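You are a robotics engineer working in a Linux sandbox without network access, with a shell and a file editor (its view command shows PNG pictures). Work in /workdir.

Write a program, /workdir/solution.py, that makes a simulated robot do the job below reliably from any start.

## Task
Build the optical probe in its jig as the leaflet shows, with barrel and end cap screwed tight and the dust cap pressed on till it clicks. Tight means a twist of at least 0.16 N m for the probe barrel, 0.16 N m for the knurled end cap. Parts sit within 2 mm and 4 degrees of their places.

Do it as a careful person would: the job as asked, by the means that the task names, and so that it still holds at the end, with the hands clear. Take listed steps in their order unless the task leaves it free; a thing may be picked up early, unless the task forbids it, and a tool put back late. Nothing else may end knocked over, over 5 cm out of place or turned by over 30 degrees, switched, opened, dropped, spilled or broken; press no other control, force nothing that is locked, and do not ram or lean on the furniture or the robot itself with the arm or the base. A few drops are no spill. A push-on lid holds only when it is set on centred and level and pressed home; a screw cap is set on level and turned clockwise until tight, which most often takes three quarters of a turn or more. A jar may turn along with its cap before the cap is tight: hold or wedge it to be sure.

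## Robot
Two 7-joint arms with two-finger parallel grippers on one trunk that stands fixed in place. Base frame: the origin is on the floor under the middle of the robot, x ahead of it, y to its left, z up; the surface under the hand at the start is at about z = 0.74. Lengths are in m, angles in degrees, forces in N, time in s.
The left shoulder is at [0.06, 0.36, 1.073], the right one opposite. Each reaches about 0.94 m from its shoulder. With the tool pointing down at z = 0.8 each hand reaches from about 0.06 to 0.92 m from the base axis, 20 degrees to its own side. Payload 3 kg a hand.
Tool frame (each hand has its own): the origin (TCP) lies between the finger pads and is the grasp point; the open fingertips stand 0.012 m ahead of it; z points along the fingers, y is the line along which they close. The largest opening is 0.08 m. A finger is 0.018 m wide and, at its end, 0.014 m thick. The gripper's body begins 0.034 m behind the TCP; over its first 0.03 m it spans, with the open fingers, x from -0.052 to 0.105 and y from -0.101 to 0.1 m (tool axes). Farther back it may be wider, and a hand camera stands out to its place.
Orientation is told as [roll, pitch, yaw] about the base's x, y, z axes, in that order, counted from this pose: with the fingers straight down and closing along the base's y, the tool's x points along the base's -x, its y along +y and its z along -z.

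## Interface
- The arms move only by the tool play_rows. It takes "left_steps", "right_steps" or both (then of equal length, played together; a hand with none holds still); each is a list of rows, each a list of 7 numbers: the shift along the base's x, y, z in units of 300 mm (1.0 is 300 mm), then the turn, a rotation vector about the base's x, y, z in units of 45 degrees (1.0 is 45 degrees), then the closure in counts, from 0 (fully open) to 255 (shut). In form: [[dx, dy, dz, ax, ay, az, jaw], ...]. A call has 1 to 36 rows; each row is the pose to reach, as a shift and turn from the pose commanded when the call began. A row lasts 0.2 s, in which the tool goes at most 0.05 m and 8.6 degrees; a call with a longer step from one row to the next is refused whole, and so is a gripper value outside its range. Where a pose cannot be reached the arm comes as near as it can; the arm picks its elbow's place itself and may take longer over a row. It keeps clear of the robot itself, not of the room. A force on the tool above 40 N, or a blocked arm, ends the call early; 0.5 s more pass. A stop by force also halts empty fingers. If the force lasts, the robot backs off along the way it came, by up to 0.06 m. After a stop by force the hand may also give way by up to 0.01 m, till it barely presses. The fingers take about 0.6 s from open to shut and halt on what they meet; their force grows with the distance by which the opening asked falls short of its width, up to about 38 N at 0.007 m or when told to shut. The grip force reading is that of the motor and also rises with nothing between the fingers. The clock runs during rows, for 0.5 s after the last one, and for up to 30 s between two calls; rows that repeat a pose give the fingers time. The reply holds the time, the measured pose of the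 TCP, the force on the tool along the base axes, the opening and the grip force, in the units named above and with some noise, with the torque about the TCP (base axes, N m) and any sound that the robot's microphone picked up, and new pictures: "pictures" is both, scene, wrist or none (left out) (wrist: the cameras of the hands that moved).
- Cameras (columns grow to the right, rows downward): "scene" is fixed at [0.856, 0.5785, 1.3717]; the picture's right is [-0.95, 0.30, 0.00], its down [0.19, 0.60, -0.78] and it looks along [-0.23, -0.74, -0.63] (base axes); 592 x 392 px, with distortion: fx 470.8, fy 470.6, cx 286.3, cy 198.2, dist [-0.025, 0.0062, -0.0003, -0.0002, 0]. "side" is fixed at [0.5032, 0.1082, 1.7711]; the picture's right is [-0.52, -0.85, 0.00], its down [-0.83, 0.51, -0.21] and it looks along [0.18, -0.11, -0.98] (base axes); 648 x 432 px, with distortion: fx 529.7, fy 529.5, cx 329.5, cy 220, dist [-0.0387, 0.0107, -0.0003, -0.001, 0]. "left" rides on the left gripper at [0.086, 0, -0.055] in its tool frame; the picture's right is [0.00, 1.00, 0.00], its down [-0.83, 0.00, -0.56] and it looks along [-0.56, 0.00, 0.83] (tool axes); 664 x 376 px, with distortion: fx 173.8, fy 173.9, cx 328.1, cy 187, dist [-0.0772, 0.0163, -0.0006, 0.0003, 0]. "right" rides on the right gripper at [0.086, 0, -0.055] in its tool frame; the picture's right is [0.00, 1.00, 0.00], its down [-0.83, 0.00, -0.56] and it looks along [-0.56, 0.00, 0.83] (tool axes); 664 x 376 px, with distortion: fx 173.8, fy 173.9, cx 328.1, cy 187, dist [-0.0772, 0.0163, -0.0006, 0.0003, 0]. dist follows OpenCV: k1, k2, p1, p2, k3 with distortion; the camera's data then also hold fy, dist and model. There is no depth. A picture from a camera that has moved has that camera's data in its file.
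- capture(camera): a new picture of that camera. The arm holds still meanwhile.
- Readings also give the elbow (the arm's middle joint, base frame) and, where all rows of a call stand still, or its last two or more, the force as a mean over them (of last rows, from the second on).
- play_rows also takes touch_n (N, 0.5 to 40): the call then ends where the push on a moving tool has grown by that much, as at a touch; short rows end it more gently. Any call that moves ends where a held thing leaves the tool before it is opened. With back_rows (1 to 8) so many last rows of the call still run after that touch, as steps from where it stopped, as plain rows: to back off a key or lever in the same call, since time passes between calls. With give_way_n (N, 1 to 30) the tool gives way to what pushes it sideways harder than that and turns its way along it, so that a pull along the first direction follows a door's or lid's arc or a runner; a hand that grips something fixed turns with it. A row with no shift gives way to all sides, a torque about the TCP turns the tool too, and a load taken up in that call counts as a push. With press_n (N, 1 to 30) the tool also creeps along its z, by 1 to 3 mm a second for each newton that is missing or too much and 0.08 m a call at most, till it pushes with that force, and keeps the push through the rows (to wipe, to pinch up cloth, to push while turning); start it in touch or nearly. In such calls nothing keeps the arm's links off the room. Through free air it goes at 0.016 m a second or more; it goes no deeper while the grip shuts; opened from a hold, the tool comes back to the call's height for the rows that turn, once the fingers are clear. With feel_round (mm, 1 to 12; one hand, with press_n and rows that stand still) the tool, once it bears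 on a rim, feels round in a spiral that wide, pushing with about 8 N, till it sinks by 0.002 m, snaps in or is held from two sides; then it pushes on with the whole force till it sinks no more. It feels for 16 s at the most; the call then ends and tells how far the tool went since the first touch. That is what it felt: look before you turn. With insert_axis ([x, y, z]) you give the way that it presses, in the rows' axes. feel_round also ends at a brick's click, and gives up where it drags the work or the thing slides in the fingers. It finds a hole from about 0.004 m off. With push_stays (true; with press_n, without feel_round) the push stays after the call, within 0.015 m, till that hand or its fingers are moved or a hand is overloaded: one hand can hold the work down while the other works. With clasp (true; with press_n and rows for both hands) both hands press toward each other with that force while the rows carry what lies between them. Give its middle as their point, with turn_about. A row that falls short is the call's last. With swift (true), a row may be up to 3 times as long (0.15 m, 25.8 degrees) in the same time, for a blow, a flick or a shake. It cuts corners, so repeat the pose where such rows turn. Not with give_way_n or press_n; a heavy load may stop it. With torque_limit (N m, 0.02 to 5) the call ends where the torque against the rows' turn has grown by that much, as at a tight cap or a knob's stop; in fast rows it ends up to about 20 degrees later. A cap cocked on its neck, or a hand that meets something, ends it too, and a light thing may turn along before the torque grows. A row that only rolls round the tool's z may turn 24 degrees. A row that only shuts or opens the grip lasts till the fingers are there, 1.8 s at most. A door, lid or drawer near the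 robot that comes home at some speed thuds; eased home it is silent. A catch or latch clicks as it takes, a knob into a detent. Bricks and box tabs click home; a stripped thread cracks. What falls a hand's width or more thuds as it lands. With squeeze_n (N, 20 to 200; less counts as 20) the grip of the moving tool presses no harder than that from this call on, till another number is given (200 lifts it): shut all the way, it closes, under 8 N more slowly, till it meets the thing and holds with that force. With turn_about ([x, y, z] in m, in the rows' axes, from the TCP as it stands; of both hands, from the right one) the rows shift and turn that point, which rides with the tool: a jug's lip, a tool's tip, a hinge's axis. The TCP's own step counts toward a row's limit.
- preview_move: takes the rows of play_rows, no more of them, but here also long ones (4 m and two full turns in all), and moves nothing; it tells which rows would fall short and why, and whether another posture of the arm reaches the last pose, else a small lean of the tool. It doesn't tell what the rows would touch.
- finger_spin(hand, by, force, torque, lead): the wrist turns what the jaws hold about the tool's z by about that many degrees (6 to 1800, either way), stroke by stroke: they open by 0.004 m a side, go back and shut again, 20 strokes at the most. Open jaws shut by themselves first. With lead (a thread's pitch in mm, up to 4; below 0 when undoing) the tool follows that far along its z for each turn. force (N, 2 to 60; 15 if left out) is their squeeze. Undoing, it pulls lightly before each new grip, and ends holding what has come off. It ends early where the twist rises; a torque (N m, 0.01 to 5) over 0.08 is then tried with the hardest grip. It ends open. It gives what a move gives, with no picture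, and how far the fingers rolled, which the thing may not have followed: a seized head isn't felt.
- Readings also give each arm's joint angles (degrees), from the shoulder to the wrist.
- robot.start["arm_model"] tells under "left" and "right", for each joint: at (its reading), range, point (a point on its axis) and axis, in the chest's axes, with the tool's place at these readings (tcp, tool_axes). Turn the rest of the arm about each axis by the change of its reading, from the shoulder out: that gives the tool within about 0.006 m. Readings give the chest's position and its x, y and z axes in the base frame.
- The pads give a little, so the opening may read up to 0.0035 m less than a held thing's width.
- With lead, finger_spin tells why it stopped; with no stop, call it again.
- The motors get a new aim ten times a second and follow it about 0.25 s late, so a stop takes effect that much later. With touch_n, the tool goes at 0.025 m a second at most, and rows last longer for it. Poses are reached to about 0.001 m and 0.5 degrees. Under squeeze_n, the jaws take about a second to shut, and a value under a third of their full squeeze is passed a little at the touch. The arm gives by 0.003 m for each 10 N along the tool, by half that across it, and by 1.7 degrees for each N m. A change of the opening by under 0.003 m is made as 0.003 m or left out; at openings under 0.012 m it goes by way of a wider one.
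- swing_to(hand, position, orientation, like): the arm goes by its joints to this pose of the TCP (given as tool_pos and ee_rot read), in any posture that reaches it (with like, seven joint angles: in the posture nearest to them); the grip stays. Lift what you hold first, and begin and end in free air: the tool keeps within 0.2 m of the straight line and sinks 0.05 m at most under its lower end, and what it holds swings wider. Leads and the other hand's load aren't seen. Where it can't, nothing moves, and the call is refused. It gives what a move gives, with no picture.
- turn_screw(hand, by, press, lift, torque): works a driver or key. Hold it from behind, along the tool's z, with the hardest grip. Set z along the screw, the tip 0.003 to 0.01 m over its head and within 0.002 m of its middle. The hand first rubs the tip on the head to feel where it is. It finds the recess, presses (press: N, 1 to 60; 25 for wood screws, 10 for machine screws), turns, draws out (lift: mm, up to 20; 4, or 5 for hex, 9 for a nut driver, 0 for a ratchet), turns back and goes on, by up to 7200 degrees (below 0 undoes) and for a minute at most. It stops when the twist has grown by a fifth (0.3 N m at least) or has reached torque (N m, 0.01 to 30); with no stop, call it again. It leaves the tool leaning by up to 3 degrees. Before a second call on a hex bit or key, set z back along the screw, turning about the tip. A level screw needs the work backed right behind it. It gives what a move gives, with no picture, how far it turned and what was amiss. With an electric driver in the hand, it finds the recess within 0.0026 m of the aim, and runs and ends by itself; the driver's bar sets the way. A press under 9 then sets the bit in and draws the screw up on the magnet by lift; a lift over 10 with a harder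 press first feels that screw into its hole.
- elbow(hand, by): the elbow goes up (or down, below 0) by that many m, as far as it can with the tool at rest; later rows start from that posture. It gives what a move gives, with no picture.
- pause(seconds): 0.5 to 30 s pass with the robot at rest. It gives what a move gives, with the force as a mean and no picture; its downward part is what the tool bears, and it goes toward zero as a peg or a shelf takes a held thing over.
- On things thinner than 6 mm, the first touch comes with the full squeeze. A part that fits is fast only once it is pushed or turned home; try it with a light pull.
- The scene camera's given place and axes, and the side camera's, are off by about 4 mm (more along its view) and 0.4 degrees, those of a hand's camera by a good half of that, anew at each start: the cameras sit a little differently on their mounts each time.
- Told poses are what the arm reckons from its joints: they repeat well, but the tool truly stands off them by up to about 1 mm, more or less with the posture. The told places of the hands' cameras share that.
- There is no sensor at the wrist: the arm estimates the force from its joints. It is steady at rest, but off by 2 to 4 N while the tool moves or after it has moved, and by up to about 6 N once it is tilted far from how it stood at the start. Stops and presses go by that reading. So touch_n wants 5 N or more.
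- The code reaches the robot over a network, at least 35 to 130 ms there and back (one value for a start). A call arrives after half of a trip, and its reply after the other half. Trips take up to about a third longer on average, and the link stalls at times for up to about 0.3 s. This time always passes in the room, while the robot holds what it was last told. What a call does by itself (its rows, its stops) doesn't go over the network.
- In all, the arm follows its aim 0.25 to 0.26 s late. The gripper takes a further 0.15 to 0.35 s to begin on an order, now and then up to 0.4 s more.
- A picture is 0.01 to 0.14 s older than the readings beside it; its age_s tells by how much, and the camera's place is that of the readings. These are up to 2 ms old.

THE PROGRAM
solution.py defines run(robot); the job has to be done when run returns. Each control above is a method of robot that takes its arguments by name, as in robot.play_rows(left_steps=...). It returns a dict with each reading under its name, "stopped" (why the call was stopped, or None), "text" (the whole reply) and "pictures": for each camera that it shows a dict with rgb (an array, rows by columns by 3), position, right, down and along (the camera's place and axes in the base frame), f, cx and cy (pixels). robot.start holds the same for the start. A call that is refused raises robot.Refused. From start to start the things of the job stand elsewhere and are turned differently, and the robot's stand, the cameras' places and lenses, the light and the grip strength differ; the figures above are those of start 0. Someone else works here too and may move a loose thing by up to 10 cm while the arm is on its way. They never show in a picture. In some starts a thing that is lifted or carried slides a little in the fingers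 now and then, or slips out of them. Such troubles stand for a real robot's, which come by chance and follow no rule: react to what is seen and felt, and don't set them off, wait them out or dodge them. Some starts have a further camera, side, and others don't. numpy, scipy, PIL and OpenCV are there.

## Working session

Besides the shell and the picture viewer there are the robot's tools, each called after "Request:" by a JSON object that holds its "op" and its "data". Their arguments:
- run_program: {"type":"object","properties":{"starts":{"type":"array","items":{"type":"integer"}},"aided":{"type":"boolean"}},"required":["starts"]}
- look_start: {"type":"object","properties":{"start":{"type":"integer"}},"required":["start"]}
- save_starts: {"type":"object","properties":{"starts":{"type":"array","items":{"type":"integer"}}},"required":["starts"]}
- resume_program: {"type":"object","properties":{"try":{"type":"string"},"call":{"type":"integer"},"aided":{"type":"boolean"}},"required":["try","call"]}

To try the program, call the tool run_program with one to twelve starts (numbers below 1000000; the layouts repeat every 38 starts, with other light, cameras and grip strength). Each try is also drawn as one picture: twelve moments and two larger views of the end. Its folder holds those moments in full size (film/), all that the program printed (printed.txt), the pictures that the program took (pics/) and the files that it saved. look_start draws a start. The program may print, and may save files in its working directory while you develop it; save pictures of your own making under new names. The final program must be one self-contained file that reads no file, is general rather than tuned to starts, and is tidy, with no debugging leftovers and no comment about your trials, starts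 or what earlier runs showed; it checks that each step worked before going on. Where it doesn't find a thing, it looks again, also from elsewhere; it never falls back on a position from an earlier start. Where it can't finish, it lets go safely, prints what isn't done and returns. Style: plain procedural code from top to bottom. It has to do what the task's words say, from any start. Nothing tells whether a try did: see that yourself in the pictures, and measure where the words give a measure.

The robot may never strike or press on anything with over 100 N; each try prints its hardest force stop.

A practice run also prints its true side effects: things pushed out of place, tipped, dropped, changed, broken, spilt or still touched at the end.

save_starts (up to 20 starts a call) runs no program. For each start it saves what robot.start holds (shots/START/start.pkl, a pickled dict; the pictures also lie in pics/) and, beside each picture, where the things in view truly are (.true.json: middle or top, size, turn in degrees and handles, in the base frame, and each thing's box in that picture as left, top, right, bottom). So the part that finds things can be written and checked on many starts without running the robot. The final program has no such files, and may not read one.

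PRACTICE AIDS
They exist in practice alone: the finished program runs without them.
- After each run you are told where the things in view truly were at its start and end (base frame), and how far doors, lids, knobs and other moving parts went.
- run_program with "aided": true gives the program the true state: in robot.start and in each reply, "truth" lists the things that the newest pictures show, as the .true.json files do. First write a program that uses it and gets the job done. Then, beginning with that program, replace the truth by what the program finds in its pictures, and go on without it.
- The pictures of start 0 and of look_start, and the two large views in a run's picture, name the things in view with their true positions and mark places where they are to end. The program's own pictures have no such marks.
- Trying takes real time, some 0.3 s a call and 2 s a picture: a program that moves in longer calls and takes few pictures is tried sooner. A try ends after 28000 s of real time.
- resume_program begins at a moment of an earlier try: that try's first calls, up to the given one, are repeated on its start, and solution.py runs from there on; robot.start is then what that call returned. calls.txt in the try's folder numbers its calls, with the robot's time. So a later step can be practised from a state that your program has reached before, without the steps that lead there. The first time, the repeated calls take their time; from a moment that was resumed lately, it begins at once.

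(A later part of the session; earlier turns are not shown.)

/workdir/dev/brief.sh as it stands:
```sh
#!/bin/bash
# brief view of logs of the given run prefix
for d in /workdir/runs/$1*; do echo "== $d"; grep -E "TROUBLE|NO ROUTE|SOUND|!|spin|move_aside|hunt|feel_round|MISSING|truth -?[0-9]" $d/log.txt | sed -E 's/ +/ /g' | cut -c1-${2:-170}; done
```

```bash
cd /workdir; dev/brief.sh 020 150 | grep -v "finger_spin the twist at the wrist rose to the torque"
```

```text
== /workdir/runs/020_start0
 73.7 31 move_aside spacer tube ([0.8169 -0.1037 0.74] [0 0 1]) stand=False
 122.6 65 -> 0.4862 truth -1.9
 336.9 217 move_aside purple filter cell ([0.7413 0.1391 0.74] [0 0 1])
 448.1 288 move_aside probe barrel ([0.7165 0.04 0.7664] [0.6696 -0.7426 -0.0175])
 476.2 302 move_aside probe barrel ([0.5628 0.1149 0.7664] [0.613 -0.7899 -0.0175])
 617.9 344 spin 900.0 7 [0.7096 -0.1001 0.8981 0 0 0.3] F[2.1, 1.0, 1.2] o=0.0722
 646.1 345 spin 181.0 4 [0.71 -0.0999 0.8976 49.7 -0.5 0.1] F[1.1, -1.2, -0.7] o=0.0716
 767.3 383 spin 900.0 7 [0.7092 -0.1002 0.9226 -0.8998 -0.1 0.1] F[2.6, -0.6, -1.2] o=0.0751
 794.5 384 spin 177.0 4 [0.7098 -0.1002 0.9217 51.2 -0.1 -0.1] F[1.6, 0.7, -0.6] o=0.0641
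 848.3 420 ! play_rows {'heard': 'snap'}
== /workdir/runs/020_start1
 77.6 31 move_aside dust cap ([0.7038 -0.1254 0.74] [0 0 1]) stand=False
 128.1 68 -> -20.47 truth -17.1
 332.1 216 TROUBLE the black baffle ring is no longer where it was
 459.7 307 move_aside probe barrel ([0.8615 0.1394 0.7664] [-0.8632 0.5045 -0.0175])
 606.5 353 spin 900.0 6 [0.6095 -0.1 0.8981 -0.1005 0.1 0.3] F[0.2, 0.9, -0.8] o=0.0736
 634.0 354 spin 170.0 3 [0.6095 -0.1002 0.8981 50.7 -0.3 0.1] F[2.5, 0.3, 0.8] o=0.0736
 745.5 387 spin 900.0 6 [0.6097 -0.1001 0.9243 -0.8044 0.5 0.5] F[2.5, 1.6, 0.5] o=0.0746
 773.0 388 spin 170.0 3 [0.6096 -0.0999 0.9239 51.6 -0.3 0.3] F[1.9, -0.9, -1.5] o=0.0749
 813.7 417 ! play_rows {'heard': 'snap'}
== /workdir/runs/020_start14
 75.2 28 move_aside red aperture stop ([0.8483 -0.2906 0.74] [0 0 1]) stand=False
 108.0 45 move_aside green lens cell ([0.7821 0.0008 0.74] [0 0 1]) stand=False
 147.6 62 move_aside black baffle ring ([0.8876 -0.447 0.74] [0 0 1]) stand=False
 180.0 75 move_aside probe nose ([0.7954 0.1935 0.74] [0 0 1])
 185.0 78 TROUBLE the probe nose is no longer where it was
 205.4 86 move_aside probe nose ([0.7956 0.1936 0.74] [0 0 1])
 210.0 89 TROUBLE the probe nose is no longer where it was
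 230.1 97 move_aside probe nose ([0.796 0.1935 0.74] [0 0 1])
 235.0 100 TROUBLE the probe nose is no longer where it was
 255.2 108 move_aside probe nose ([0.7959 0.1934 0.74] [0 0 1])
 260.2 111 TROUBLE the probe nose is no longer where it was
 280.8 119 move_aside probe nose ([0.7957 0.1933 0.74] [0 0 1])
 285.5 122 TROUBLE the probe nose is no longer where it was
 306.0 130 move_aside probe nose ([0.7958 0.1932 0.74] [0 0 1])
 310.9 133 TROUBLE the probe nose is no longer where it was
== /workdir/runs/020_start29
 80.6 31 hunt probe barrel
 129.0 50 hunt probe barrel
 135.8 54 hunt probe barrel
 142.6 58 hunt probe barrel
 148.8 62 TROUBLE the probe barrel could not be made out
 158.8 66 move_aside dust cap ([0.815 -0.055 0.74] [0 0 1]) stand=False
 213.1 102 -> 12.51 truth 12.9
 399.8 216 TROUBLE the probe nose did not go in
 412.2 224 hunt probe nose
 581.3 270 hunt probe nose
 707.8 302 hunt probe nose
 883.0 346 ! play_rows stopped in row 10 (left hand): the arm was blocked; the commanded pose is now the measured one 
 883.0 346 TROUBLE the left hand did not get there (stopped in row 10 (left hand): the arm was blocked; the commanded pose is now the measured one)
 890.0 350 hunt probe barrel
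 896.2 354 hunt probe barrel
 902.0 358 hunt probe barrel
 907.6 362 hunt probe barrel
 914.0 366 TROUBLE the probe barrel could not be made out
 919.9 370 hunt probe nose
 986.2 386 ! play_rows stopped in row 5 (left hand): the arm was blocked; the commanded pose is now the measured one 
 986.2 386 TROUBLE the left hand did not get there (stopped in row 5 (left hand): the arm was blocked; the commanded pose is now the measured one)
 987.0 387 ! play_rows stopped in row 2 (left hand): the arm was blocked; the commanded pose is now the measured one 
 987.0 387 TROUBLE the left hand did not get there (stopped in row 2 (left hand): the arm was blocked; the commanded pose is now the measured one)
 989.1 388 ! play_rows stopped in row 2 (left hand): the arm was blocked (forearm on something outside); the commanded pose is now the measured one 
== /workdir/runs/020_start3
 72.6 31 move_aside blue lens cell ([0.8159 -0.1165 0.74] [0 0 1]) stand=False
 104.6 48 move_aside probe nose ([0.6183 0.2749 0.74] [0 0 1])
 168.2 87 -> -5.609 truth -11.1
 179.9 95 ! play_rows stopped in row 3 (right hand): the held thing left the tool; the commanded pose is now the measured one 
 179.9 95 TROUBLE the probe nose slipped out of the fingers
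 236.3 133 move_aside spacer tube ([0.7917 0.1568 0.74] [0 0 1])
 240.3 136 TROUBLE the spacer tube is no longer where it was
 262.1 146 hunt spacer tube
 271.8 151 move_aside spacer tube ([0.8196 0.0975 0.74] [0 0 1])
 383.2 224 move_aside green lens cell ([0.8276 0.3153 0.74] [0 0 1])
 398.1 234 ! play_rows stopped in row 4 (left hand): the held thing left the tool; the commanded pose is now the measured one 
 398.1 234 TROUBLE the green lens cell slipped out of the fingers
 407.3 239 hunt green lens cell
 420.7 244 move_aside green lens cell ([0.8306 0.315 0.74] [0 0 1])
 613.9 370 move_aside probe barrel ([0.7332 0.0633 0.7664] [0.7128 -0.7011 -0.0175])
 642.0 383 move_aside probe barrel ([0.5628 0.1166 0.7664] [0.6155 -0.7879 -0.0175])
 683.7 402 move_aside probe barrel ([0.4988 0.213 0.7664] [0.766 -0.6425 -0.0175])
 732.0 426 SOUND ['heard: thud']
 732.0 426 ! play_rows stopped in row 7 (right hand): the held thing left the tool; the commanded pose is now the measured one {'heard': 'thud'}
 732.0 426 TROUBLE the probe barrel slipped out of the fingers
 736.2 430 hunt probe barrel
 746.8 434 move_aside probe barrel ([0.5596 0.1749 0.7664] [0.5034 0.8639 -0.0175])
 895.2 478 spin 900.0 7 [0.7096 -0.1002 0.8957 -0.4007 0.2 0.2] F[1.7, 0.6, 0.2] o=0.0714
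 921.0 479 spin 162.0 4 [0.7098 -0.1003 0.8945 53.4 -0.2 0.2] F[1.9, 2.1, -0.4] o=0.0717
 1033.1 515 spin 900.0 7 [0.7091 -0.0998 0.9221 -0.6984 -0.1 0.9] F[1.8, 1.2, -0.6] o=0.0759
 1060.1 516 spin 178.0 4 [0.7095 -0.1011 0.9209 48.3 -0.4 0.5] F[1.5, 0.3, 0.9] o=0.0745
 1110.2 550 ! play_rows {'heard': 'snap'}
== /workdir/runs/020_start6
 74.7 28 move_aside blue lens cell ([0.8003 0.0594 0.74] [0 0 1]) stand=False
 88.5 33 TROUBLE the blue lens cell is no longer where it was
 110.7 43 move_aside blue lens cell ([0.7574 0.0087 0.74] [0 0 1]) stand=False
 151.8 62 move_aside red aperture stop ([0.8703 -0.1917 0.74] [0 0 1]) stand=False
 200.5 96 -> -25.63 truth -26.1
 353.4 202 move_aside green lens cell ([0.7121 0.2253 0.74] [0 0 1])
 550.1 330 move_aside probe barrel ([0.8652 0.1459 0.7664] [-0.6098 0.7924 -0.0175])
 695.4 370 spin 900.0 6 [0.7611 -0.0994 0.8979 0.2002 0.1 -0.1] F[0.5, -1.9, -0.6] o=0.0738
 724.1 371 spin 170.0 4 [0.7603 -0.0997 0.8972 51.8 0.1 0.2] F[1.1, -1.5, 0.3] o=0.0738
 840.4 403 spin 900.0 7 [0.7595 -0.1 0.9248 -0.5998 -0.1 0.1] F[0.9, -2.4, -0.8] o=0.0747
 870.8 404 spin 177.0 4 [0.7599 -0.1007 0.9245 51.4 -0.1 0.3] F[1.0, -2.0, 0.4] o=0.0747
 912.9 431 press 12 3 feel_round=3
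 916.1 432 ! play_rows stopped in row 3 (right hand): it sank and bears again, or is held from two sides; the commanded pose is now the measured one 
 929.7 438 ! play_rows {'heard': 'snap'}
```

```bash
cd /workdir && wc -l src/*.py dev/hooks.py && cat src/a_head.py src/b_pictures.py
```

```text
  142 src/a_head.py
  195 src/b_pictures.py
  209 src/c_finding.py
  215 src/d_arms.py
  299 src/e_steps.py
  210 src/f_build.py
   61 dev/hooks.py
 1331 total
"""Builds the optical probe in its jig, in the order of the leaflet.

The hand cameras find the things by matching the outlines of their known shapes. The right hand
assembles; a part that it cannot take from straight above is first stood on a free spot.

A pose of a part is (foot, axis): the middle of its lower end and the unit vector to its top.
A stance of a hand is (x, y, z, yaw, tilt, roll): tilt turns it about the line along which the
fingers close and lifts the camera's side when positive; roll slants that line.
"""
import cv2
import numpy as np
from scipy.optimize import least_squares
from scipy.spatial.transform import Rotation

MM = 0.001
UP = np.array([0.0, 0.0, 1.0])
TABLE = 0.74
PLATE = np.array([45, 60, 12]) * MM
BOSS, BOSS_TOP, SOCKET = 31.5 * MM, TABLE + 36 * MM, 32.2 * MM
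HEX = 31.5 * MM
LEAFLET_LEAN = np.radians(30)

NOSE, BARREL, END_CAP, DUST_CAP = "probe nose", "probe barrel", "knurled end cap", "dust cap"
RINGS = {"blue lens cell": (22, "blue"), "spacer tube": (26, "brass"), "red aperture stop": (18, "red"),
         "green lens cell": (21, "green"), "black baffle ring": (18, "black"),
         "purple filter cell": (19, "purple"), "pressure ring": (18, "grey")}
ORDER = [NOSE, *RINGS, BARREL, END_CAP, DUST_CAP]

# Shapes in mm: tubes (inner radius, outer radius, from, to, paint) and the circles
# (radius, height) that show as edges.
TUBES = {
    NOSE: [(0, 17, 0, 24, "grey"), (12, 25, 24, 39, "grey"), (0, 12, 39, 42, "glass"), (16.3, 20, 39, 49, "grey")],
    BARREL: [(20.7, 24, 0, 119, "black"), (24, 26, 2, 21, "ribs")],
    END_CAP: [(0, 20, 0, 8, "grey"), (0, 25.4, 8, 22, "grey"), (0, 4.7, 22, 34, "brass")],
    DUST_CAP: [(0, 9, 0, 20, "orange")],
}
RIMS = {
    NOSE: [(20, 49), (16.3, 49), (12, 42.5), (25, 39), (25, 24), (20, 39), (17, 0)],
    BARREL: [(24, 119), (20.7, 119), (26, 21), (26, 2), (24, 0), (20.7, 0)],
    END_CAP: [(25.4, 22), (4.7, 34), (25.4, 8), (4.7, 22), (20, 0)],
    DUST_CAP: [(9, 20), (9, 0)],
}
# Where the TCP grips above the foot and how far the part sinks into the one before (mm), and
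# the tilts at which it can come to rest when it has fallen.
GRIP = {NOSE: 39, BARREL: 106, END_CAP: 20, DUST_CAP: 16}
SINK = {NOSE: 24, BARREL: 110, END_CAP: 8, DUST_CAP: 12}
LOOSE = {BARREL: 4.5 * MM, END_CAP: 4.5 * MM, DUST_CAP: 5 * MM}  # how high they stand before they are driven home
RESTS = {NOSE: (0, 69, 90, 180), BARREL: (0, 91), END_CAP: (0, 57, 90, 150), DUST_CAP: (0, 90)}
for ring, (tall, tone) in RINGS.items():
    TUBES[ring] = [(12, 15.85, 0, 6, tone), (12, 20, 6, tall - 6, tone), (16.3, 20, tall - 6, tall, tone)]
    RIMS[ring] = [(20, tall), (16.3, tall), (12, tall - 6), (20, 6), (15.85, 0), (12, 0)]
    GRIP[ring], SINK[ring], RESTS[ring] = max(20, tall - 3), 6, (0, 57, 90, 180)
# On the table, what shows through their open bores tells these two from the nose with its window.
BORES = {"pressure ring": [(0, 12, 0, 0.1, "grey")], "black baffle ring": [(0, 12, 0, 0.1, "not teal")]}
HEIGHT = {name: max(tube[3] for tube in tubes) * MM for name, tubes in TUBES.items()}
RADIUS = {name: max(tube[1] for tube in tubes) * MM for name, tubes in TUBES.items()}
WIDTH = {**{name: 2 * radius for name, radius in RADIUS.items()}, BARREL: 48 * MM}

# Hues in degrees, in the plane of log(red / green) and log(blue / green) against the table's colour.
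HUES = {"blue": 132, "brass": -69, "red": 2, "green": -155, "purple": 57, "orange": -43}
# The plainer a part looks, the later it is searched for, when the others are ruled out.
PLAIN = [BARREL, "black baffle ring", NOSE, END_CAP, "pressure ring"]
PITCH, TIGHT = 1.5, 0.25  # the threads' pitch in mm, and the twist in N m to which they are turned
SEEN = 0.45  # the least score at which a part counts as seen

state = {}


class Trouble(Exception):
    """A step did not work."""


def unit(v):
    return v / np.linalg.norm(v, axis=-1, keepdims=True)


def heading(angle):
    angle = np.radians(angle)
    return np.stack([np.cos(angle), np.sin(angle), 0 * angle], -1)


def bearing(v):
    return float(np.degrees(np.arctan2(v[1], v[0])))


def wrapped(angle, period=360):
    return (angle + period / 2) % period - period / 2


def angle_between(a, b):
    return float(np.degrees(np.arccos(np.clip(a @ b, -1, 1))))


def leaning(azimuth, tilt):
    return heading(azimuth) * np.sin(np.radians(tilt)) + UP * np.cos(np.radians(tilt))


def apart(a, b):
    return float(np.hypot(a[0] - b[0], a[1] - b[1]))


def at_height(p, z):
    return np.array([p[0], p[1], z])


def spokes(axis, count):
    first = unit(np.cross(axis, [1.0, 0, 0] if abs(axis[2]) > 0.7 else UP))
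    angles = (np.arange(count) + 0.5)[:, None] * 2 * np.pi / count
    return np.cos(angles) * first + np.sin(angles) * np.cross(axis, first)


def box(x, y, z, step=1000):
    """Points on the faces of a box whose spans are given in mm."""
    ticks = [np.linspace(low, high, 2 + int((high - low) / step)) for low, high in (x, y, z)]
    points = np.stack(np.meshgrid(*ticks), -1).reshape(-1, 3)
    return points[((points == points[0]) | (points == points[-1])).any(1)] * MM


def middle(name, pose):
    return pose[0] + pose[1] * HEIGHT[name] / 2


def top_of(name, pose):
    return pose[0] + pose[1] * HEIGHT[name]


def upright(pose):
    return pose[1][2] > 0.99


def hull_of(name, pose):
    out = spokes(pose[1], 16)
    return np.vstack([pose[0] + (z * pose[1] + outer * out) * MM for _, outer, low, high, _ in TUBES[name]
                      for z in np.linspace(low, high, 2 + int((high - low) / 20))])


def resting(name, place, axis, level=TABLE):
    """The pose with this axis and its middle over `place` in which the part touches the level."""
    lowest = min(z * axis[2] - outer * np.hypot(axis[0], axis[1])
                 for _, outer, low, high, _ in TUBES[name] for z in (low, high))
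    return at_height(at_height(place, 0) - axis * HEIGHT[name] / 2, level - lowest * MM), axis


# ---------------------------------------------------------------- pictures

def mounted(view, error):
    """The view with its camera shifted and turned on the mount by `error`."""
    place, axes = view["told"]
    return {**view, "place": place + axes @ error[:3], "axes": axes @ Rotation.from_rotvec(error[3:]).as_matrix()}


def project(view, points):
    q = (points - view["place"]) @ view["axes"]
    depth = np.maximum(q[..., 2], 0.01)
    x, y = np.clip(q[..., 0] / depth, -4, 4), np.clip(q[..., 1] / depth, -4, 4)
    k1, k2, p1, p2, k3 = view["dist"]
    r = x * x + y * y
    g = 1 + r * (k1 + r * (k2 + r * k3))
    return view["centre"] + view["focal"] * np.stack(
        [x * g + 2 * p1 * x * y + p2 * (r + 2 * x * x), y * g + p1 * (r + 2 * y * y) + 2 * p2 * x * y], -1)


def read(image, pixels, kind=cv2.INTER_LINEAR):
    """The image's values at a 2-D array of pixel places; zero outside of it."""
    pixels = pixels.astype(np.float32)
    return cv2.remap(image, pixels[..., 0], pixels[..., 1], kind)


def blank(mask, view, points, margin):
    """Blanks the convex outline of the points in the mask."""
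    hull = cv2.convexHull(np.clip(project(view, points), -2000, 2000).round().astype(np.int32))
    cv2.fillConvexPoly(mask, hull, 0)
    cv2.polylines(mask, [hull], True, 0, margin)


def make_view(picture, error, fingers):
    """A hand camera's picture with its geometry, its edges and its colours against the table's."""
    u, _, vt = np.linalg.svd(np.column_stack([picture["right"], picture["down"], picture["along"]]))
    rgb = picture["rgb"].astype(np.float32)
    view = mounted({"told": (np.array(picture["position"], float), u @ vt), "rgb": rgb,
                    "focal": np.array([picture["f"], picture["fy"]]), "dist": np.array(picture["dist"], float),
                    "centre": np.array([picture["cx"], picture["cy"]])}, error)
    view["open"] = np.zeros(rgb.shape[:2], np.float32)
    view["open"][3:int(0.82 * len(rgb)), 3:-3] = 1
    for points in fingers:
        blank(view["open"], view, points, 3)

    soft = cv2.GaussianBlur(rgb, (0, 0), 1.0)
    table = project(view, table_grid(view["place"], 0.25, 0.01))
    bare = read(soft, table)[read(view["open"], table) > 0.99]
    logs = np.log((soft + 10) / (np.median(bare, 0) + 10))
    red, blue, light = logs[..., 0] - logs[..., 1], logs[..., 2] - logs[..., 1], logs.mean(2)
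    hue, strength = np.degrees(np.arctan2(blue, red)), np.hypot(red, blue)
    paint = {name: np.clip((strength - 0.13) / 0.1, 0, 1) * np.exp(-(wrapped(hue - h) / 20) ** 4) for name, h in HUES.items()}
    paint["blue"] *= np.clip((strength - 0.12 + 0.3 * np.minimum(light, 0)) / 0.1, 0, 1)
    paint["teal"] = np.clip((0.14 * np.minimum(light, 0) - red - 0.01) / 0.06, 0, 1) * (blue > 0)
    paint["black"] = np.clip((-light - 0.45) / 0.25, 0, 1) * np.clip((0.55 - strength) / 0.15, 0, 1) * (1 - paint["teal"] / 2)
    paint["grey"] = np.clip((light + 0.95) / 0.25, 0, 1) * np.clip((0.25 - strength) / 0.1, 0, 1)
    paint["glass"] = np.maximum(paint["teal"], 0.45 * paint["black"])
    paint["not black"], paint["not teal"] = 1 - paint["black"], 1 - paint["teal"]
    view["paint"], view["light"] = paint, light

    # Edge strength with the doubled angle of its direction, so that light-dark equals dark-light.
    sharp = soft - 0.7 * cv2.GaussianBlur(rgb, (0, 0), 3.5)
    gx, gy = (cv2.Sobel(sharp, cv2.CV_32F, dx, 1 - dx) / 8 for dx in (1, 0))
    xx, yy, xy = (gx * gx).sum(2), (gy * gy).sum(2), (gx * gy).sum(2)
    view["grain"] = float(np.median((xx + yy)[view["open"] > 0]))
    view["edges"] = np.dstack([xx - yy, 2 * xy]) / (xx + yy + 6 * view["grain"] + 6)[..., None]
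    paint["ribs"] = paint["grey"] * np.clip(cv2.GaussianBlur(np.linalg.norm(view["edges"], axis=2), (0, 0), 2) / 0.2 - 1, 0, 1)
    return view


def table_grid(centre, half, step, z=TABLE):
    ticks = np.arange(-half, half + step / 2, step)
    x, y = np.meshgrid(centre[0] + ticks, centre[1] + ticks, indexing="ij")
    return np.stack([x, y, np.full_like(x, z)], -1)


def nearest_edges(view, pixels, normals, reach):
    """For each pixel, how far along its normal the best edge lies, and that edge's weight."""
    ticks = np.arange(-reach - 2.5, reach + 2.6, 0.25)
    along = normals @ [[0, 1], [-1, 0]]
    lines = sum(read(view["rgb"], (pixels + side * along)[:, None] + ticks[:, None] * normals[:, None],
                     cv2.INTER_CUBIC) for side in (-1, 0, 1)) / 3
    lines = cv2.GaussianBlur(lines, (17, 1), 2.4)
    slope = np.linalg.norm(np.gradient(lines, 0.25, axis=1), axis=2)
    peak = (slope >= np.roll(slope, 1, 1)) & (slope >= np.roll(slope, -1, 1)) & (np.abs(ticks) <= reach)
    best = np.clip((peak * slope * (1 - 0.5 * (ticks / reach) ** 2)).argmax(1), 1, len(ticks) - 2)
    line = np.arange(len(pixels))
    before, top, after = slope[line, best - 1], slope[line, best], slope[line, best + 1]
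    shift = ticks[best] + 0.125 * np.clip((before - after) / np.minimum(before - 2 * top + after, -1e-6), -1, 1)
    return shift, peak[line, best] * top ** 2 / (top ** 2 + 12 * view["grain"] + 20)


def in_picture(view, points, tangents):
    """Pixels of outline points and the outline's normals there."""
    pixels = project(view, points)
    return pixels, unit(project(view, points + 1e-4 * tangents) - pixels + 1e-12) @ [[0, 1], [-1, 0]]


def hidden(name, pose, points, eye):
    """Which points the part covers, seen from `eye`."""
    steps = np.r_[np.arange(1, 20, 1.5), np.arange(20, 130, 5)] * MM
    rays = (points[:, None] + steps[:, None] * unit(eye - points)[:, None] - pose[0]) / MM
    z = rays @ pose[1]
    r = np.sqrt(np.maximum((rays ** 2).sum(2) - z * z, 0))
    return np.any([(r > inner + 0.1 if inner else True) & (r < outer - 0.1) & (z > low + 0.1) & (z < high - 0.1)
                   for inner, outer, low, high, _ in TUBES[name]], axis=(0, 2))


def outline(name, pose, eye, rims=None, spacing=2.5):
    """Points and tangents of the part's visible edges: its rims and the sides of its tubes."""
    foot, axis = pose
    points, tangents = [], []
    for radius, height in rims or RIMS[name]:
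        out = spokes(axis, int(2 * np.pi * radius / spacing))
        points.append(foot + (height * axis + radius * out) * MM)
        tangents.append(np.cross(axis, out))
    toward = eye - foot - axis * ((eye - foot) @ axis)
    for _, outer, low, high, _ in [] if rims else TUBES[name]:
        cosine = outer * MM / max(np.linalg.norm(toward), 1e-6)
        for side in (-1, 1) if cosine < 0.8 else ():
            out = cosine * unit(toward) + side * np.sqrt(1 - cosine ** 2) * np.cross(axis, unit(toward))
            heights = np.arange(low + spacing / 2, high, spacing / np.sqrt(1 - (unit(eye - foot) @ axis) ** 2))
            points.append(foot + (heights[:, None] * axis + outer * out) * MM)
            tangents.append(np.tile(axis, (len(heights), 1)))
    points, tangents = np.vstack(points), np.vstack(tangents)
    seen = ~hidden(name, pose, points, eye)
    return points[seen], tangents[seen]


def skin(view, name, pose):
    """The paints that must show, each with its points: on the tubes, and round a black part."""
    foot, axis = pose
    out = spokes(axis, 12)
    faces, on_table = [], bool(middle(name, pose)[2] < TABLE + 0.07)
    for inner, outer, low, high, paint in TUBES[name] + BORES.get(name, []) * on_table:
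        circles = [((inner + outer) / 2, high + 0.2), ((inner + outer) / 2, low - 0.2)]
        circles += [(outer, z) for z in np.linspace(low, high, 3 + int((high - low) / 15))[1:-1]]
        points = np.vstack([foot + (z * axis + r * out) * MM for r, z in circles])
        faces.append((paint, points[~hidden(name, pose, points, view["place"])]))
    if TUBES[name][0][4] == "black" and on_table:
        hull = hull_of(name, pose) - middle(name, pose)
        rim = cv2.convexHull(project(view, middle(name, pose) + hull).astype(np.float32), returnPoints=False)
        faces += [("not black", middle(name, pose) + 1.3 * arc) for arc in np.array_split(hull[rim.ravel()], 4)]
    return [(paint, points) for paint, points in faces if len(points) > 3]


def match(view, name, pose, shifts):
    """How well the part, moved by each of the shifts, agrees with the picture (0 to 1)."""
    points, tangents = outline(name, pose, view["place"], spacing=4)
    _, normals = in_picture(view, points, tangents)
    doubled = np.stack([normals[:, 0] ** 2 - normals[:, 1] ** 2, 2 * normals[:, 0] * normals[:, 1]], 1)
    pixels = project(view, points + shifts[:, None])
    shown = read(view["open"], pixels)
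    edges = (shown * (read(view["edges"], pixels) * doubled).sum(2)).sum(1) / np.maximum(shown.sum(1), 0.7 * len(points))
    paints = [np.ones(len(shifts))]
    for paint, face in skin(view, name, pose) if view["paint"] else []:
        pixels = project(view, face + shifts[:, None])
        shown = read(view["open"], pixels)
        paints.append(((shown * read(view["paint"][paint], pixels)).sum(1) + 1) / (shown.sum(1) + 1))
    return (np.maximum(edges, 0) + 0.15) / 1.15 * np.clip((np.min(paints, 0) - 0.2) / 0.5, 0.01, 1)


def moved(name, pose, change):
    """The pose shifted by change[:3] and turned about its middle by change[3:]."""
    axis = Rotation.from_rotvec(change[3:]).apply(pose[1])
    return middle(name, pose) + change[:3] - axis * HEIGHT[name] / 2, axis


def fit(views, name, pose, freedoms, rims=None, reaches=(3, 2, 1.5)):
    """Fits the outline to the edges; `freedoms` are rows of six by which the pose may change.

    Returns the pose and the share of the outline that lies on an edge.
    """
    freedoms = np.array(freedoms, float)
    for reach in reaches:
        centre = middle(name, pose)
        found = []
        for view in views:
            points, tangents = outline(name, pose, view["place"], rims, spacing=1.5)
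            pixels, normals = in_picture(view, points, tangents)
            shift, weight = nearest_edges(view, pixels, normals, reach)
            shown = read(view["open"], pixels[None])[0] > 0.99
            motions = [free[:3] + np.cross(free[3:], points - centre) for free in freedoms]
            slopes = np.stack([((project(view, points + 1e-5 * m) - pixels) * normals).sum(1) / 1e-5
                               for m in motions], 1)
            found.append((slopes[shown], shift[shown], weight[shown]))
        slopes, shift, weight = (np.concatenate(part) for part in zip(*found))
        step = np.zeros(len(freedoms))
        for scale in (reach, reach / 2, reach / 3, reach / 4):
            trust = weight / (1 + ((shift - slopes @ step) / scale) ** 2) ** 2
            normal = slopes.T @ (slopes * trust[:, None])
            step = np.linalg.solve(normal + np.diag(1e-3 * np.diag(normal) + 1), slopes.T @ (trust * shift))
        pose = moved(name, pose, step @ freedoms)
    return pose, float(np.sum(weight * (np.abs(shift - slopes @ step) < 0.6)) / max(len(weight), 20))
```

```bash
cd /workdir && cat src/c_finding.py
```

```text
# ---------------------------------------------------------------- finding things in a view

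FLAT = np.eye(6)[[0, 1]]
FLAT_AND_YAW = np.eye(6)[[0, 1, 5]]


def best_shift(view, name, pose, half, step):
    shifts = table_grid((0, 0), half, step, 0).reshape(-1, 3)
    scores = match(view, name, pose, shifts)
    return float(scores.max()), (pose[0] + shifts[scores.argmax()], pose[1])


def best_of(found):
    return max(found, key=lambda one: one[0], default=(0, None))


def polish(view, name, pose):
    """The score and pose after fitting the part, on its level, to the edges nearby."""
    pose, _ = fit([view], name, pose, FLAT if abs(pose[1][2]) > 0.99 else FLAT_AND_YAW)
    return float(match(view, name, pose, np.zeros((1, 3)))[0]), pose


def search(view, name, place, tilt):
    """The score and best pose near `place` of the part resting on the table at this tilt."""
    pixel = np.linalg.norm(view["place"] - at_height(place, TABLE)) / view["focal"][0]
    half = 0.3 * HEIGHT[name] + 0.012
    step = max(1.4 * pixel, half / 10)
    blurred = {**view, "edges": cv2.GaussianBlur(view["edges"], (0, 0), 0.4 * step / pixel)}
    rough = [best_shift(blurred, name, resting(name, place, leaning(azimuth, tilt)), half, step)
             for azimuth in range(0, 360 if tilt % 180 else 1, 12)]
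    score, first = best_of(rough)
    found = []
    for score, pose in (score, first), best_of(one for one in rough if one[1][1][:2] @ first[1][:2] < 0):
        if score > 0.15:
            turns = [leaning(bearing(pose[1]) + turn, tilt) for turn in (range(-9, 10, 3) if tilt % 180 else [0])]
            _, pose = best_of(best_shift(view, name, resting(name, middle(name, pose), axis), 1.5 * step, step / 4)
                              for axis in turns)
            found.append(polish(view, name, pose))
    return best_of(found)


def leaflet_points(leaflet, across, up):
    """Points on the leaflet's face, from the middle of its lower edge to the right and up."""
    x, y, yaw = (np.asarray(value)[..., None] for value in leaflet)
    back, cos, sin = up * np.sin(LEAFLET_LEAN), np.cos(np.radians(yaw)), np.sin(np.radians(yaw))
    x, y = x + back * cos + across * sin, y + back * sin - across * cos
    return np.stack([x, y, np.broadcast_to(TABLE + up * np.cos(LEAFLET_LEAN), x.shape)], -1)


def find_leaflet(views):
    """Place and yaw of the leaflet's lower edge and a score, from the pictures printed on it."""
    marks = [("dark", [(u, v) for u in (100, 108, 173, 181) for v in (18, 33, 62, 77)] + [(19, 50), (19, 62), (19, 74)]),
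             ("paper", [(u, v) for u in (88, 194) for v in (18, 48, 77)] + [(u, 6) for u in (100, 140, 180)]
              + [(u, v) for u in (-5, 45) for v in (55, 75)] + [(124, 48), (156, 48)]),
             ("orange", [(140, 48), (-82, 50), (-82, 57), (-52, 86)]),
             ("green", [(-171, 146), (-150, 146), (-160, 140)]), ("purple", [(-11, 146), (10, 146), (0, 140)])]
    paints = [{**view["paint"], "dark": np.clip(-view["light"] / 0.3, 0, 1),
               "paper": view["paint"]["grey"] * np.clip(view["light"] / 0.3 + 1, 0, 1)} for view in views]
    best = np.array([0.88, -0.1, 0.0])
    for spans, steps in [((0.2, 0.3, 15), (0.008, 0.008, 3)), ((0.012, 0.012, 3), (0.002, 0.002, 0.5))]:
        grid = np.meshgrid(*[b + np.arange(-s, s + d / 2, d) for b, s, d in zip(best, spans, steps)], indexing="ij")
        tries = [values.reshape(len(values), -1) for values in grid]
        total = 0
        for paint, spots in marks:
            points = leaflet_points(tries, *(np.array(spots).T * MM))
            likeness = shown = 0
            for view, images in zip(views, paints):
                pixels = project(view, points.reshape(len(points), -1, 3))
                visible = read(view["open"], pixels)
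                likeness, shown = likeness + read(images[paint], pixels) * visible, shown + visible
            total = total + (likeness / np.maximum(shown, 1)).reshape(points.shape[:3]).mean(2) / len(marks)
        best = np.array([values.ravel()[total.argmax()] for values in tries])
    return total.max(), best


def find_jig(view):
    """A score and the rough middle of the jig: a dark socket in a light boss on a blue-grey plate."""
    places = table_grid(view["place"], 0.22, 0.003, BOSS_TOP)

    def around(image, radius, drop=0.0):
        return np.array([read(image, project(view, places + radius * out - drop * UP)) for out in spokes(UP, 12)])

    contrast = np.sort(around(view["light"], 0.025), 0)[2] - around(view["light"], 0.01).max(0)
    plate = around(view["paint"]["teal"], 0.042, 0.024).mean(0)
    score = np.maximum(contrast, 0) * plate * around(view["open"], 0.03).min(0)
    return score.max(), places.reshape(-1, 3)[score.argmax()]


def hexagon(width, yaw, count):
    """Points on the sides of a level hexagon about the origin, and the sides' outward normals."""
    out = heading(np.repeat(yaw + 60.0 * np.arange(6), count))
    return width * (out / 2 + np.tile(np.linspace(-0.22, 0.22, count), 6)[:, None] * np.cross(UP, out)), out


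def boss_edges(centre, yaw):
    """Points on the jig's socket and on the rim round it, with normals into the light face."""
    sides, out = hexagon(SOCKET, yaw, 8)
    return centre + np.vstack([sides, BOSS * spokes(UP, 48)]), np.vstack([out, -spokes(UP, 48)])


def fit_socket(views, centre):
    """The socket's middle and yaw, the camera's error on the hand, and the misfit in pixels."""
    def contrast(view, yaw):
        points, out = boss_edges(centre, yaw)
        dark, light = (read(view["light"], project(view, points + shifts[:, None] + d * out)) for d in (-MM, MM))
        return np.clip(light - dark, -0.3, 0.3).mean(1)

    def misfit(x):
        points, _ = boss_edges(at_height(x, BOSS_TOP), x[2])
        gaps = [weight * (((project(mounted(view, x[4:]), points) - pixels) * normals).sum(1) + x[3])
                for view, (pixels, normals, weight) in zip(views, sights)]
        return np.concatenate(gaps + [x[4:7] / 0.005, x[7:] / 0.005])

    shifts = table_grid((0, 0), 0.014, 0.001, 0).reshape(-1, 3)
    scores = np.array([[contrast(view, yaw) for view in views] for yaw in range(0, 60, 5)])
    turn = scores.max(2).sum(1).argmax()
    x = np.r_[centre[:2], 5.0 * turn, np.zeros(7)]  # middle, yaw, the edges' blur, the camera's error
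    guesses = [(view, boss_edges(centre + shifts[score.argmax()], x[2])) for view, score in zip(views, scores[turn])]
    for reach in (5, 2, 1.5):
        sights = []
        for view, (points, out) in guesses:
            pixels, normals = in_picture(view, points, np.cross(UP, out))
            shift, weight = nearest_edges(view, pixels, normals, reach)
            sights.append((pixels + shift[:, None] * normals, normals, weight * read(view["open"], pixels[None])[0]))
        result = least_squares(misfit, x, loss="soft_l1", f_scale=reach / 8, x_scale=np.r_[MM, MM, 1, 1, [MM] * 6],
                               max_nfev=15)
        x = result.x
        guesses = [(mounted(view, x[4:]), boss_edges(at_height(x, BOSS_TOP), x[2])) for view in views]
    return at_height(x, BOSS_TOP), x[2], x[4:], float(np.percentile(np.abs(result.fun), 75))


def hex_scores(view, pose, yaws):
    """For each yaw of the nose's flats, how well its hexagonal end agrees with the view's edges."""
    scores = []
    for yaw in yaws:
        sides, out = hexagon(HEX, yaw, 12)
        corners = np.repeat(HEX / np.sqrt(3) * heading(yaw + 30 + 60.0 * np.arange(6)), 6, 0)
        points = pose[0] + np.vstack([sides, corners + np.tile(np.linspace(2, 12, 6), 6)[:, None] * MM * UP])
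        toward = unit(at_height(view["place"] - pose[0], 0))
        facing = np.r_[out @ toward > 0.25, unit(corners) @ toward > 0]
        facing &= ~hidden(NOSE, pose, points + 1.5 * MM * unit(at_height((points - pose[0]).T, 0 * facing).T), view["place"])
        pixels, normals = in_picture(view, points, np.vstack([np.cross(UP, out), np.tile(UP, (36, 1))]))
        doubled = np.stack([normals[:, 0] ** 2 - normals[:, 1] ** 2, 2 * normals[:, 0] * normals[:, 1]], 1)
        scores.append((read(view["edges"], pixels[None])[0] * doubled).sum(1)[facing].mean())
    return np.array(scores)


def in_sight(view, place):
    """Whether the view shows this place of the table whole and steeply enough."""
    corners = at_height(place, TABLE + 0.02) + 0.022 * spokes(UP, 6)
    return (apart(view["place"], place) < 1.05 * (view["place"][2] - TABLE)
            and read(view["open"], project(view, corners)[None]).min() > 0.99)


def free_table(view, known):
    """A mask of the view without the leaflet, the jig and the known parts."""
    mask = view["open"].copy()
    for across in np.arange(-0.213, 0.2, 0.0426):
        strip = leaflet_points(state["leaflet"], across + np.repeat([0, 0.0426], 4), np.tile([0, 0.1, 0.2, 0.31], 2))
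        blank(mask, view, strip, 5)
    blank(mask, view, at_height(state["jig"], TABLE) + PLATE * box((-1, 1), (-1, 1), (0, 1)) / MM, 3)
    blank(mask, view, np.vstack([state["jig"] - drop * UP + BOSS * spokes(UP, 12) for drop in (0, 0.024)]), 5)
    for name, pose in {**state["built"], **known}.items():
        blank(mask, view, hull_of(name, pose), 5)
    return mask


def find_part(view, name, mask):
    """The score and pose of the best likeness of the part within the mask."""
    view = {**view, "edges": view["edges"] * mask[..., None]}
    _, radius, _, high, paint = min(TUBES[name], key=lambda tube: tube[4] == "grey")
    places = table_grid(view["place"], 1.1 * (view["place"][2] - TABLE), 0.002, TABLE + 0.8 * min(high, 40) * MM)

    def spread(image, mm):
        return cv2.GaussianBlur(read(image, project(view, places)), (0, 0), mm / 2)

    densities = []
    if paint != "grey":
        densities.append(spread(view["paint"][paint] * mask, 0.6 * radius) - spread(view["paint"][paint] * mask, 2 * radius))
    if TUBES[name][0][4] == "grey" and (paint == "grey" or len(state["rests"][name]) > 1):
        # On a round thing the edges run all ways, so that their doubled angles cancel.
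        densities.append(spread(np.linalg.norm(view["edges"], axis=2), 14) - np.linalg.norm(spread(view["edges"], 14), axis=2) - 0.08)
    found = []
    for density in densities:
        peaks = (density >= cv2.dilate(density, np.ones((15, 15)))) & (density > 0.04)
        candidates = [place for place in places[peaks][np.argsort(-density[peaks])] if read(mask, project(view, place)[None, None]) > 0]
        found += [search(view, name, place, tilt) for place in candidates[:4] for tilt in state["rests"][name]]
    return best_of((score, pose) for score, pose in found if pose and in_sight(view, middle(name, pose)))


def update_map(views):
    """Confirms the loose parts that should be in the views, and searches them for the missing ones."""
    loose, names = state["loose"], [name for name in ORDER if name not in PLAIN] + PLAIN
    for name, pose in list(loose.items()):
        others = {other: loose[other] for other in loose if other != name}
        showing = [view for view in views if in_sight(view, middle(name, pose))
                   and read(free_table(view, others), project(view, hull_of(name, pose))[None]).mean() > 0.5]
        score, seen = best_of(polish(view, name, best_shift(view, name, pose, 0.008, 0.001)[1]) for view in showing)
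        if score > SEEN:
            loose[name] = seen
        elif showing:
            state["last"][name] = middle(name, loose.pop(name))
    for name in names:
        if name not in loose and name not in state["built"] and name not in state["held"].values():
            score, pose = best_of(find_part(view, name, free_table(view, loose)) for view in views)
            if score > SEEN:
                loose[name] = pose
```

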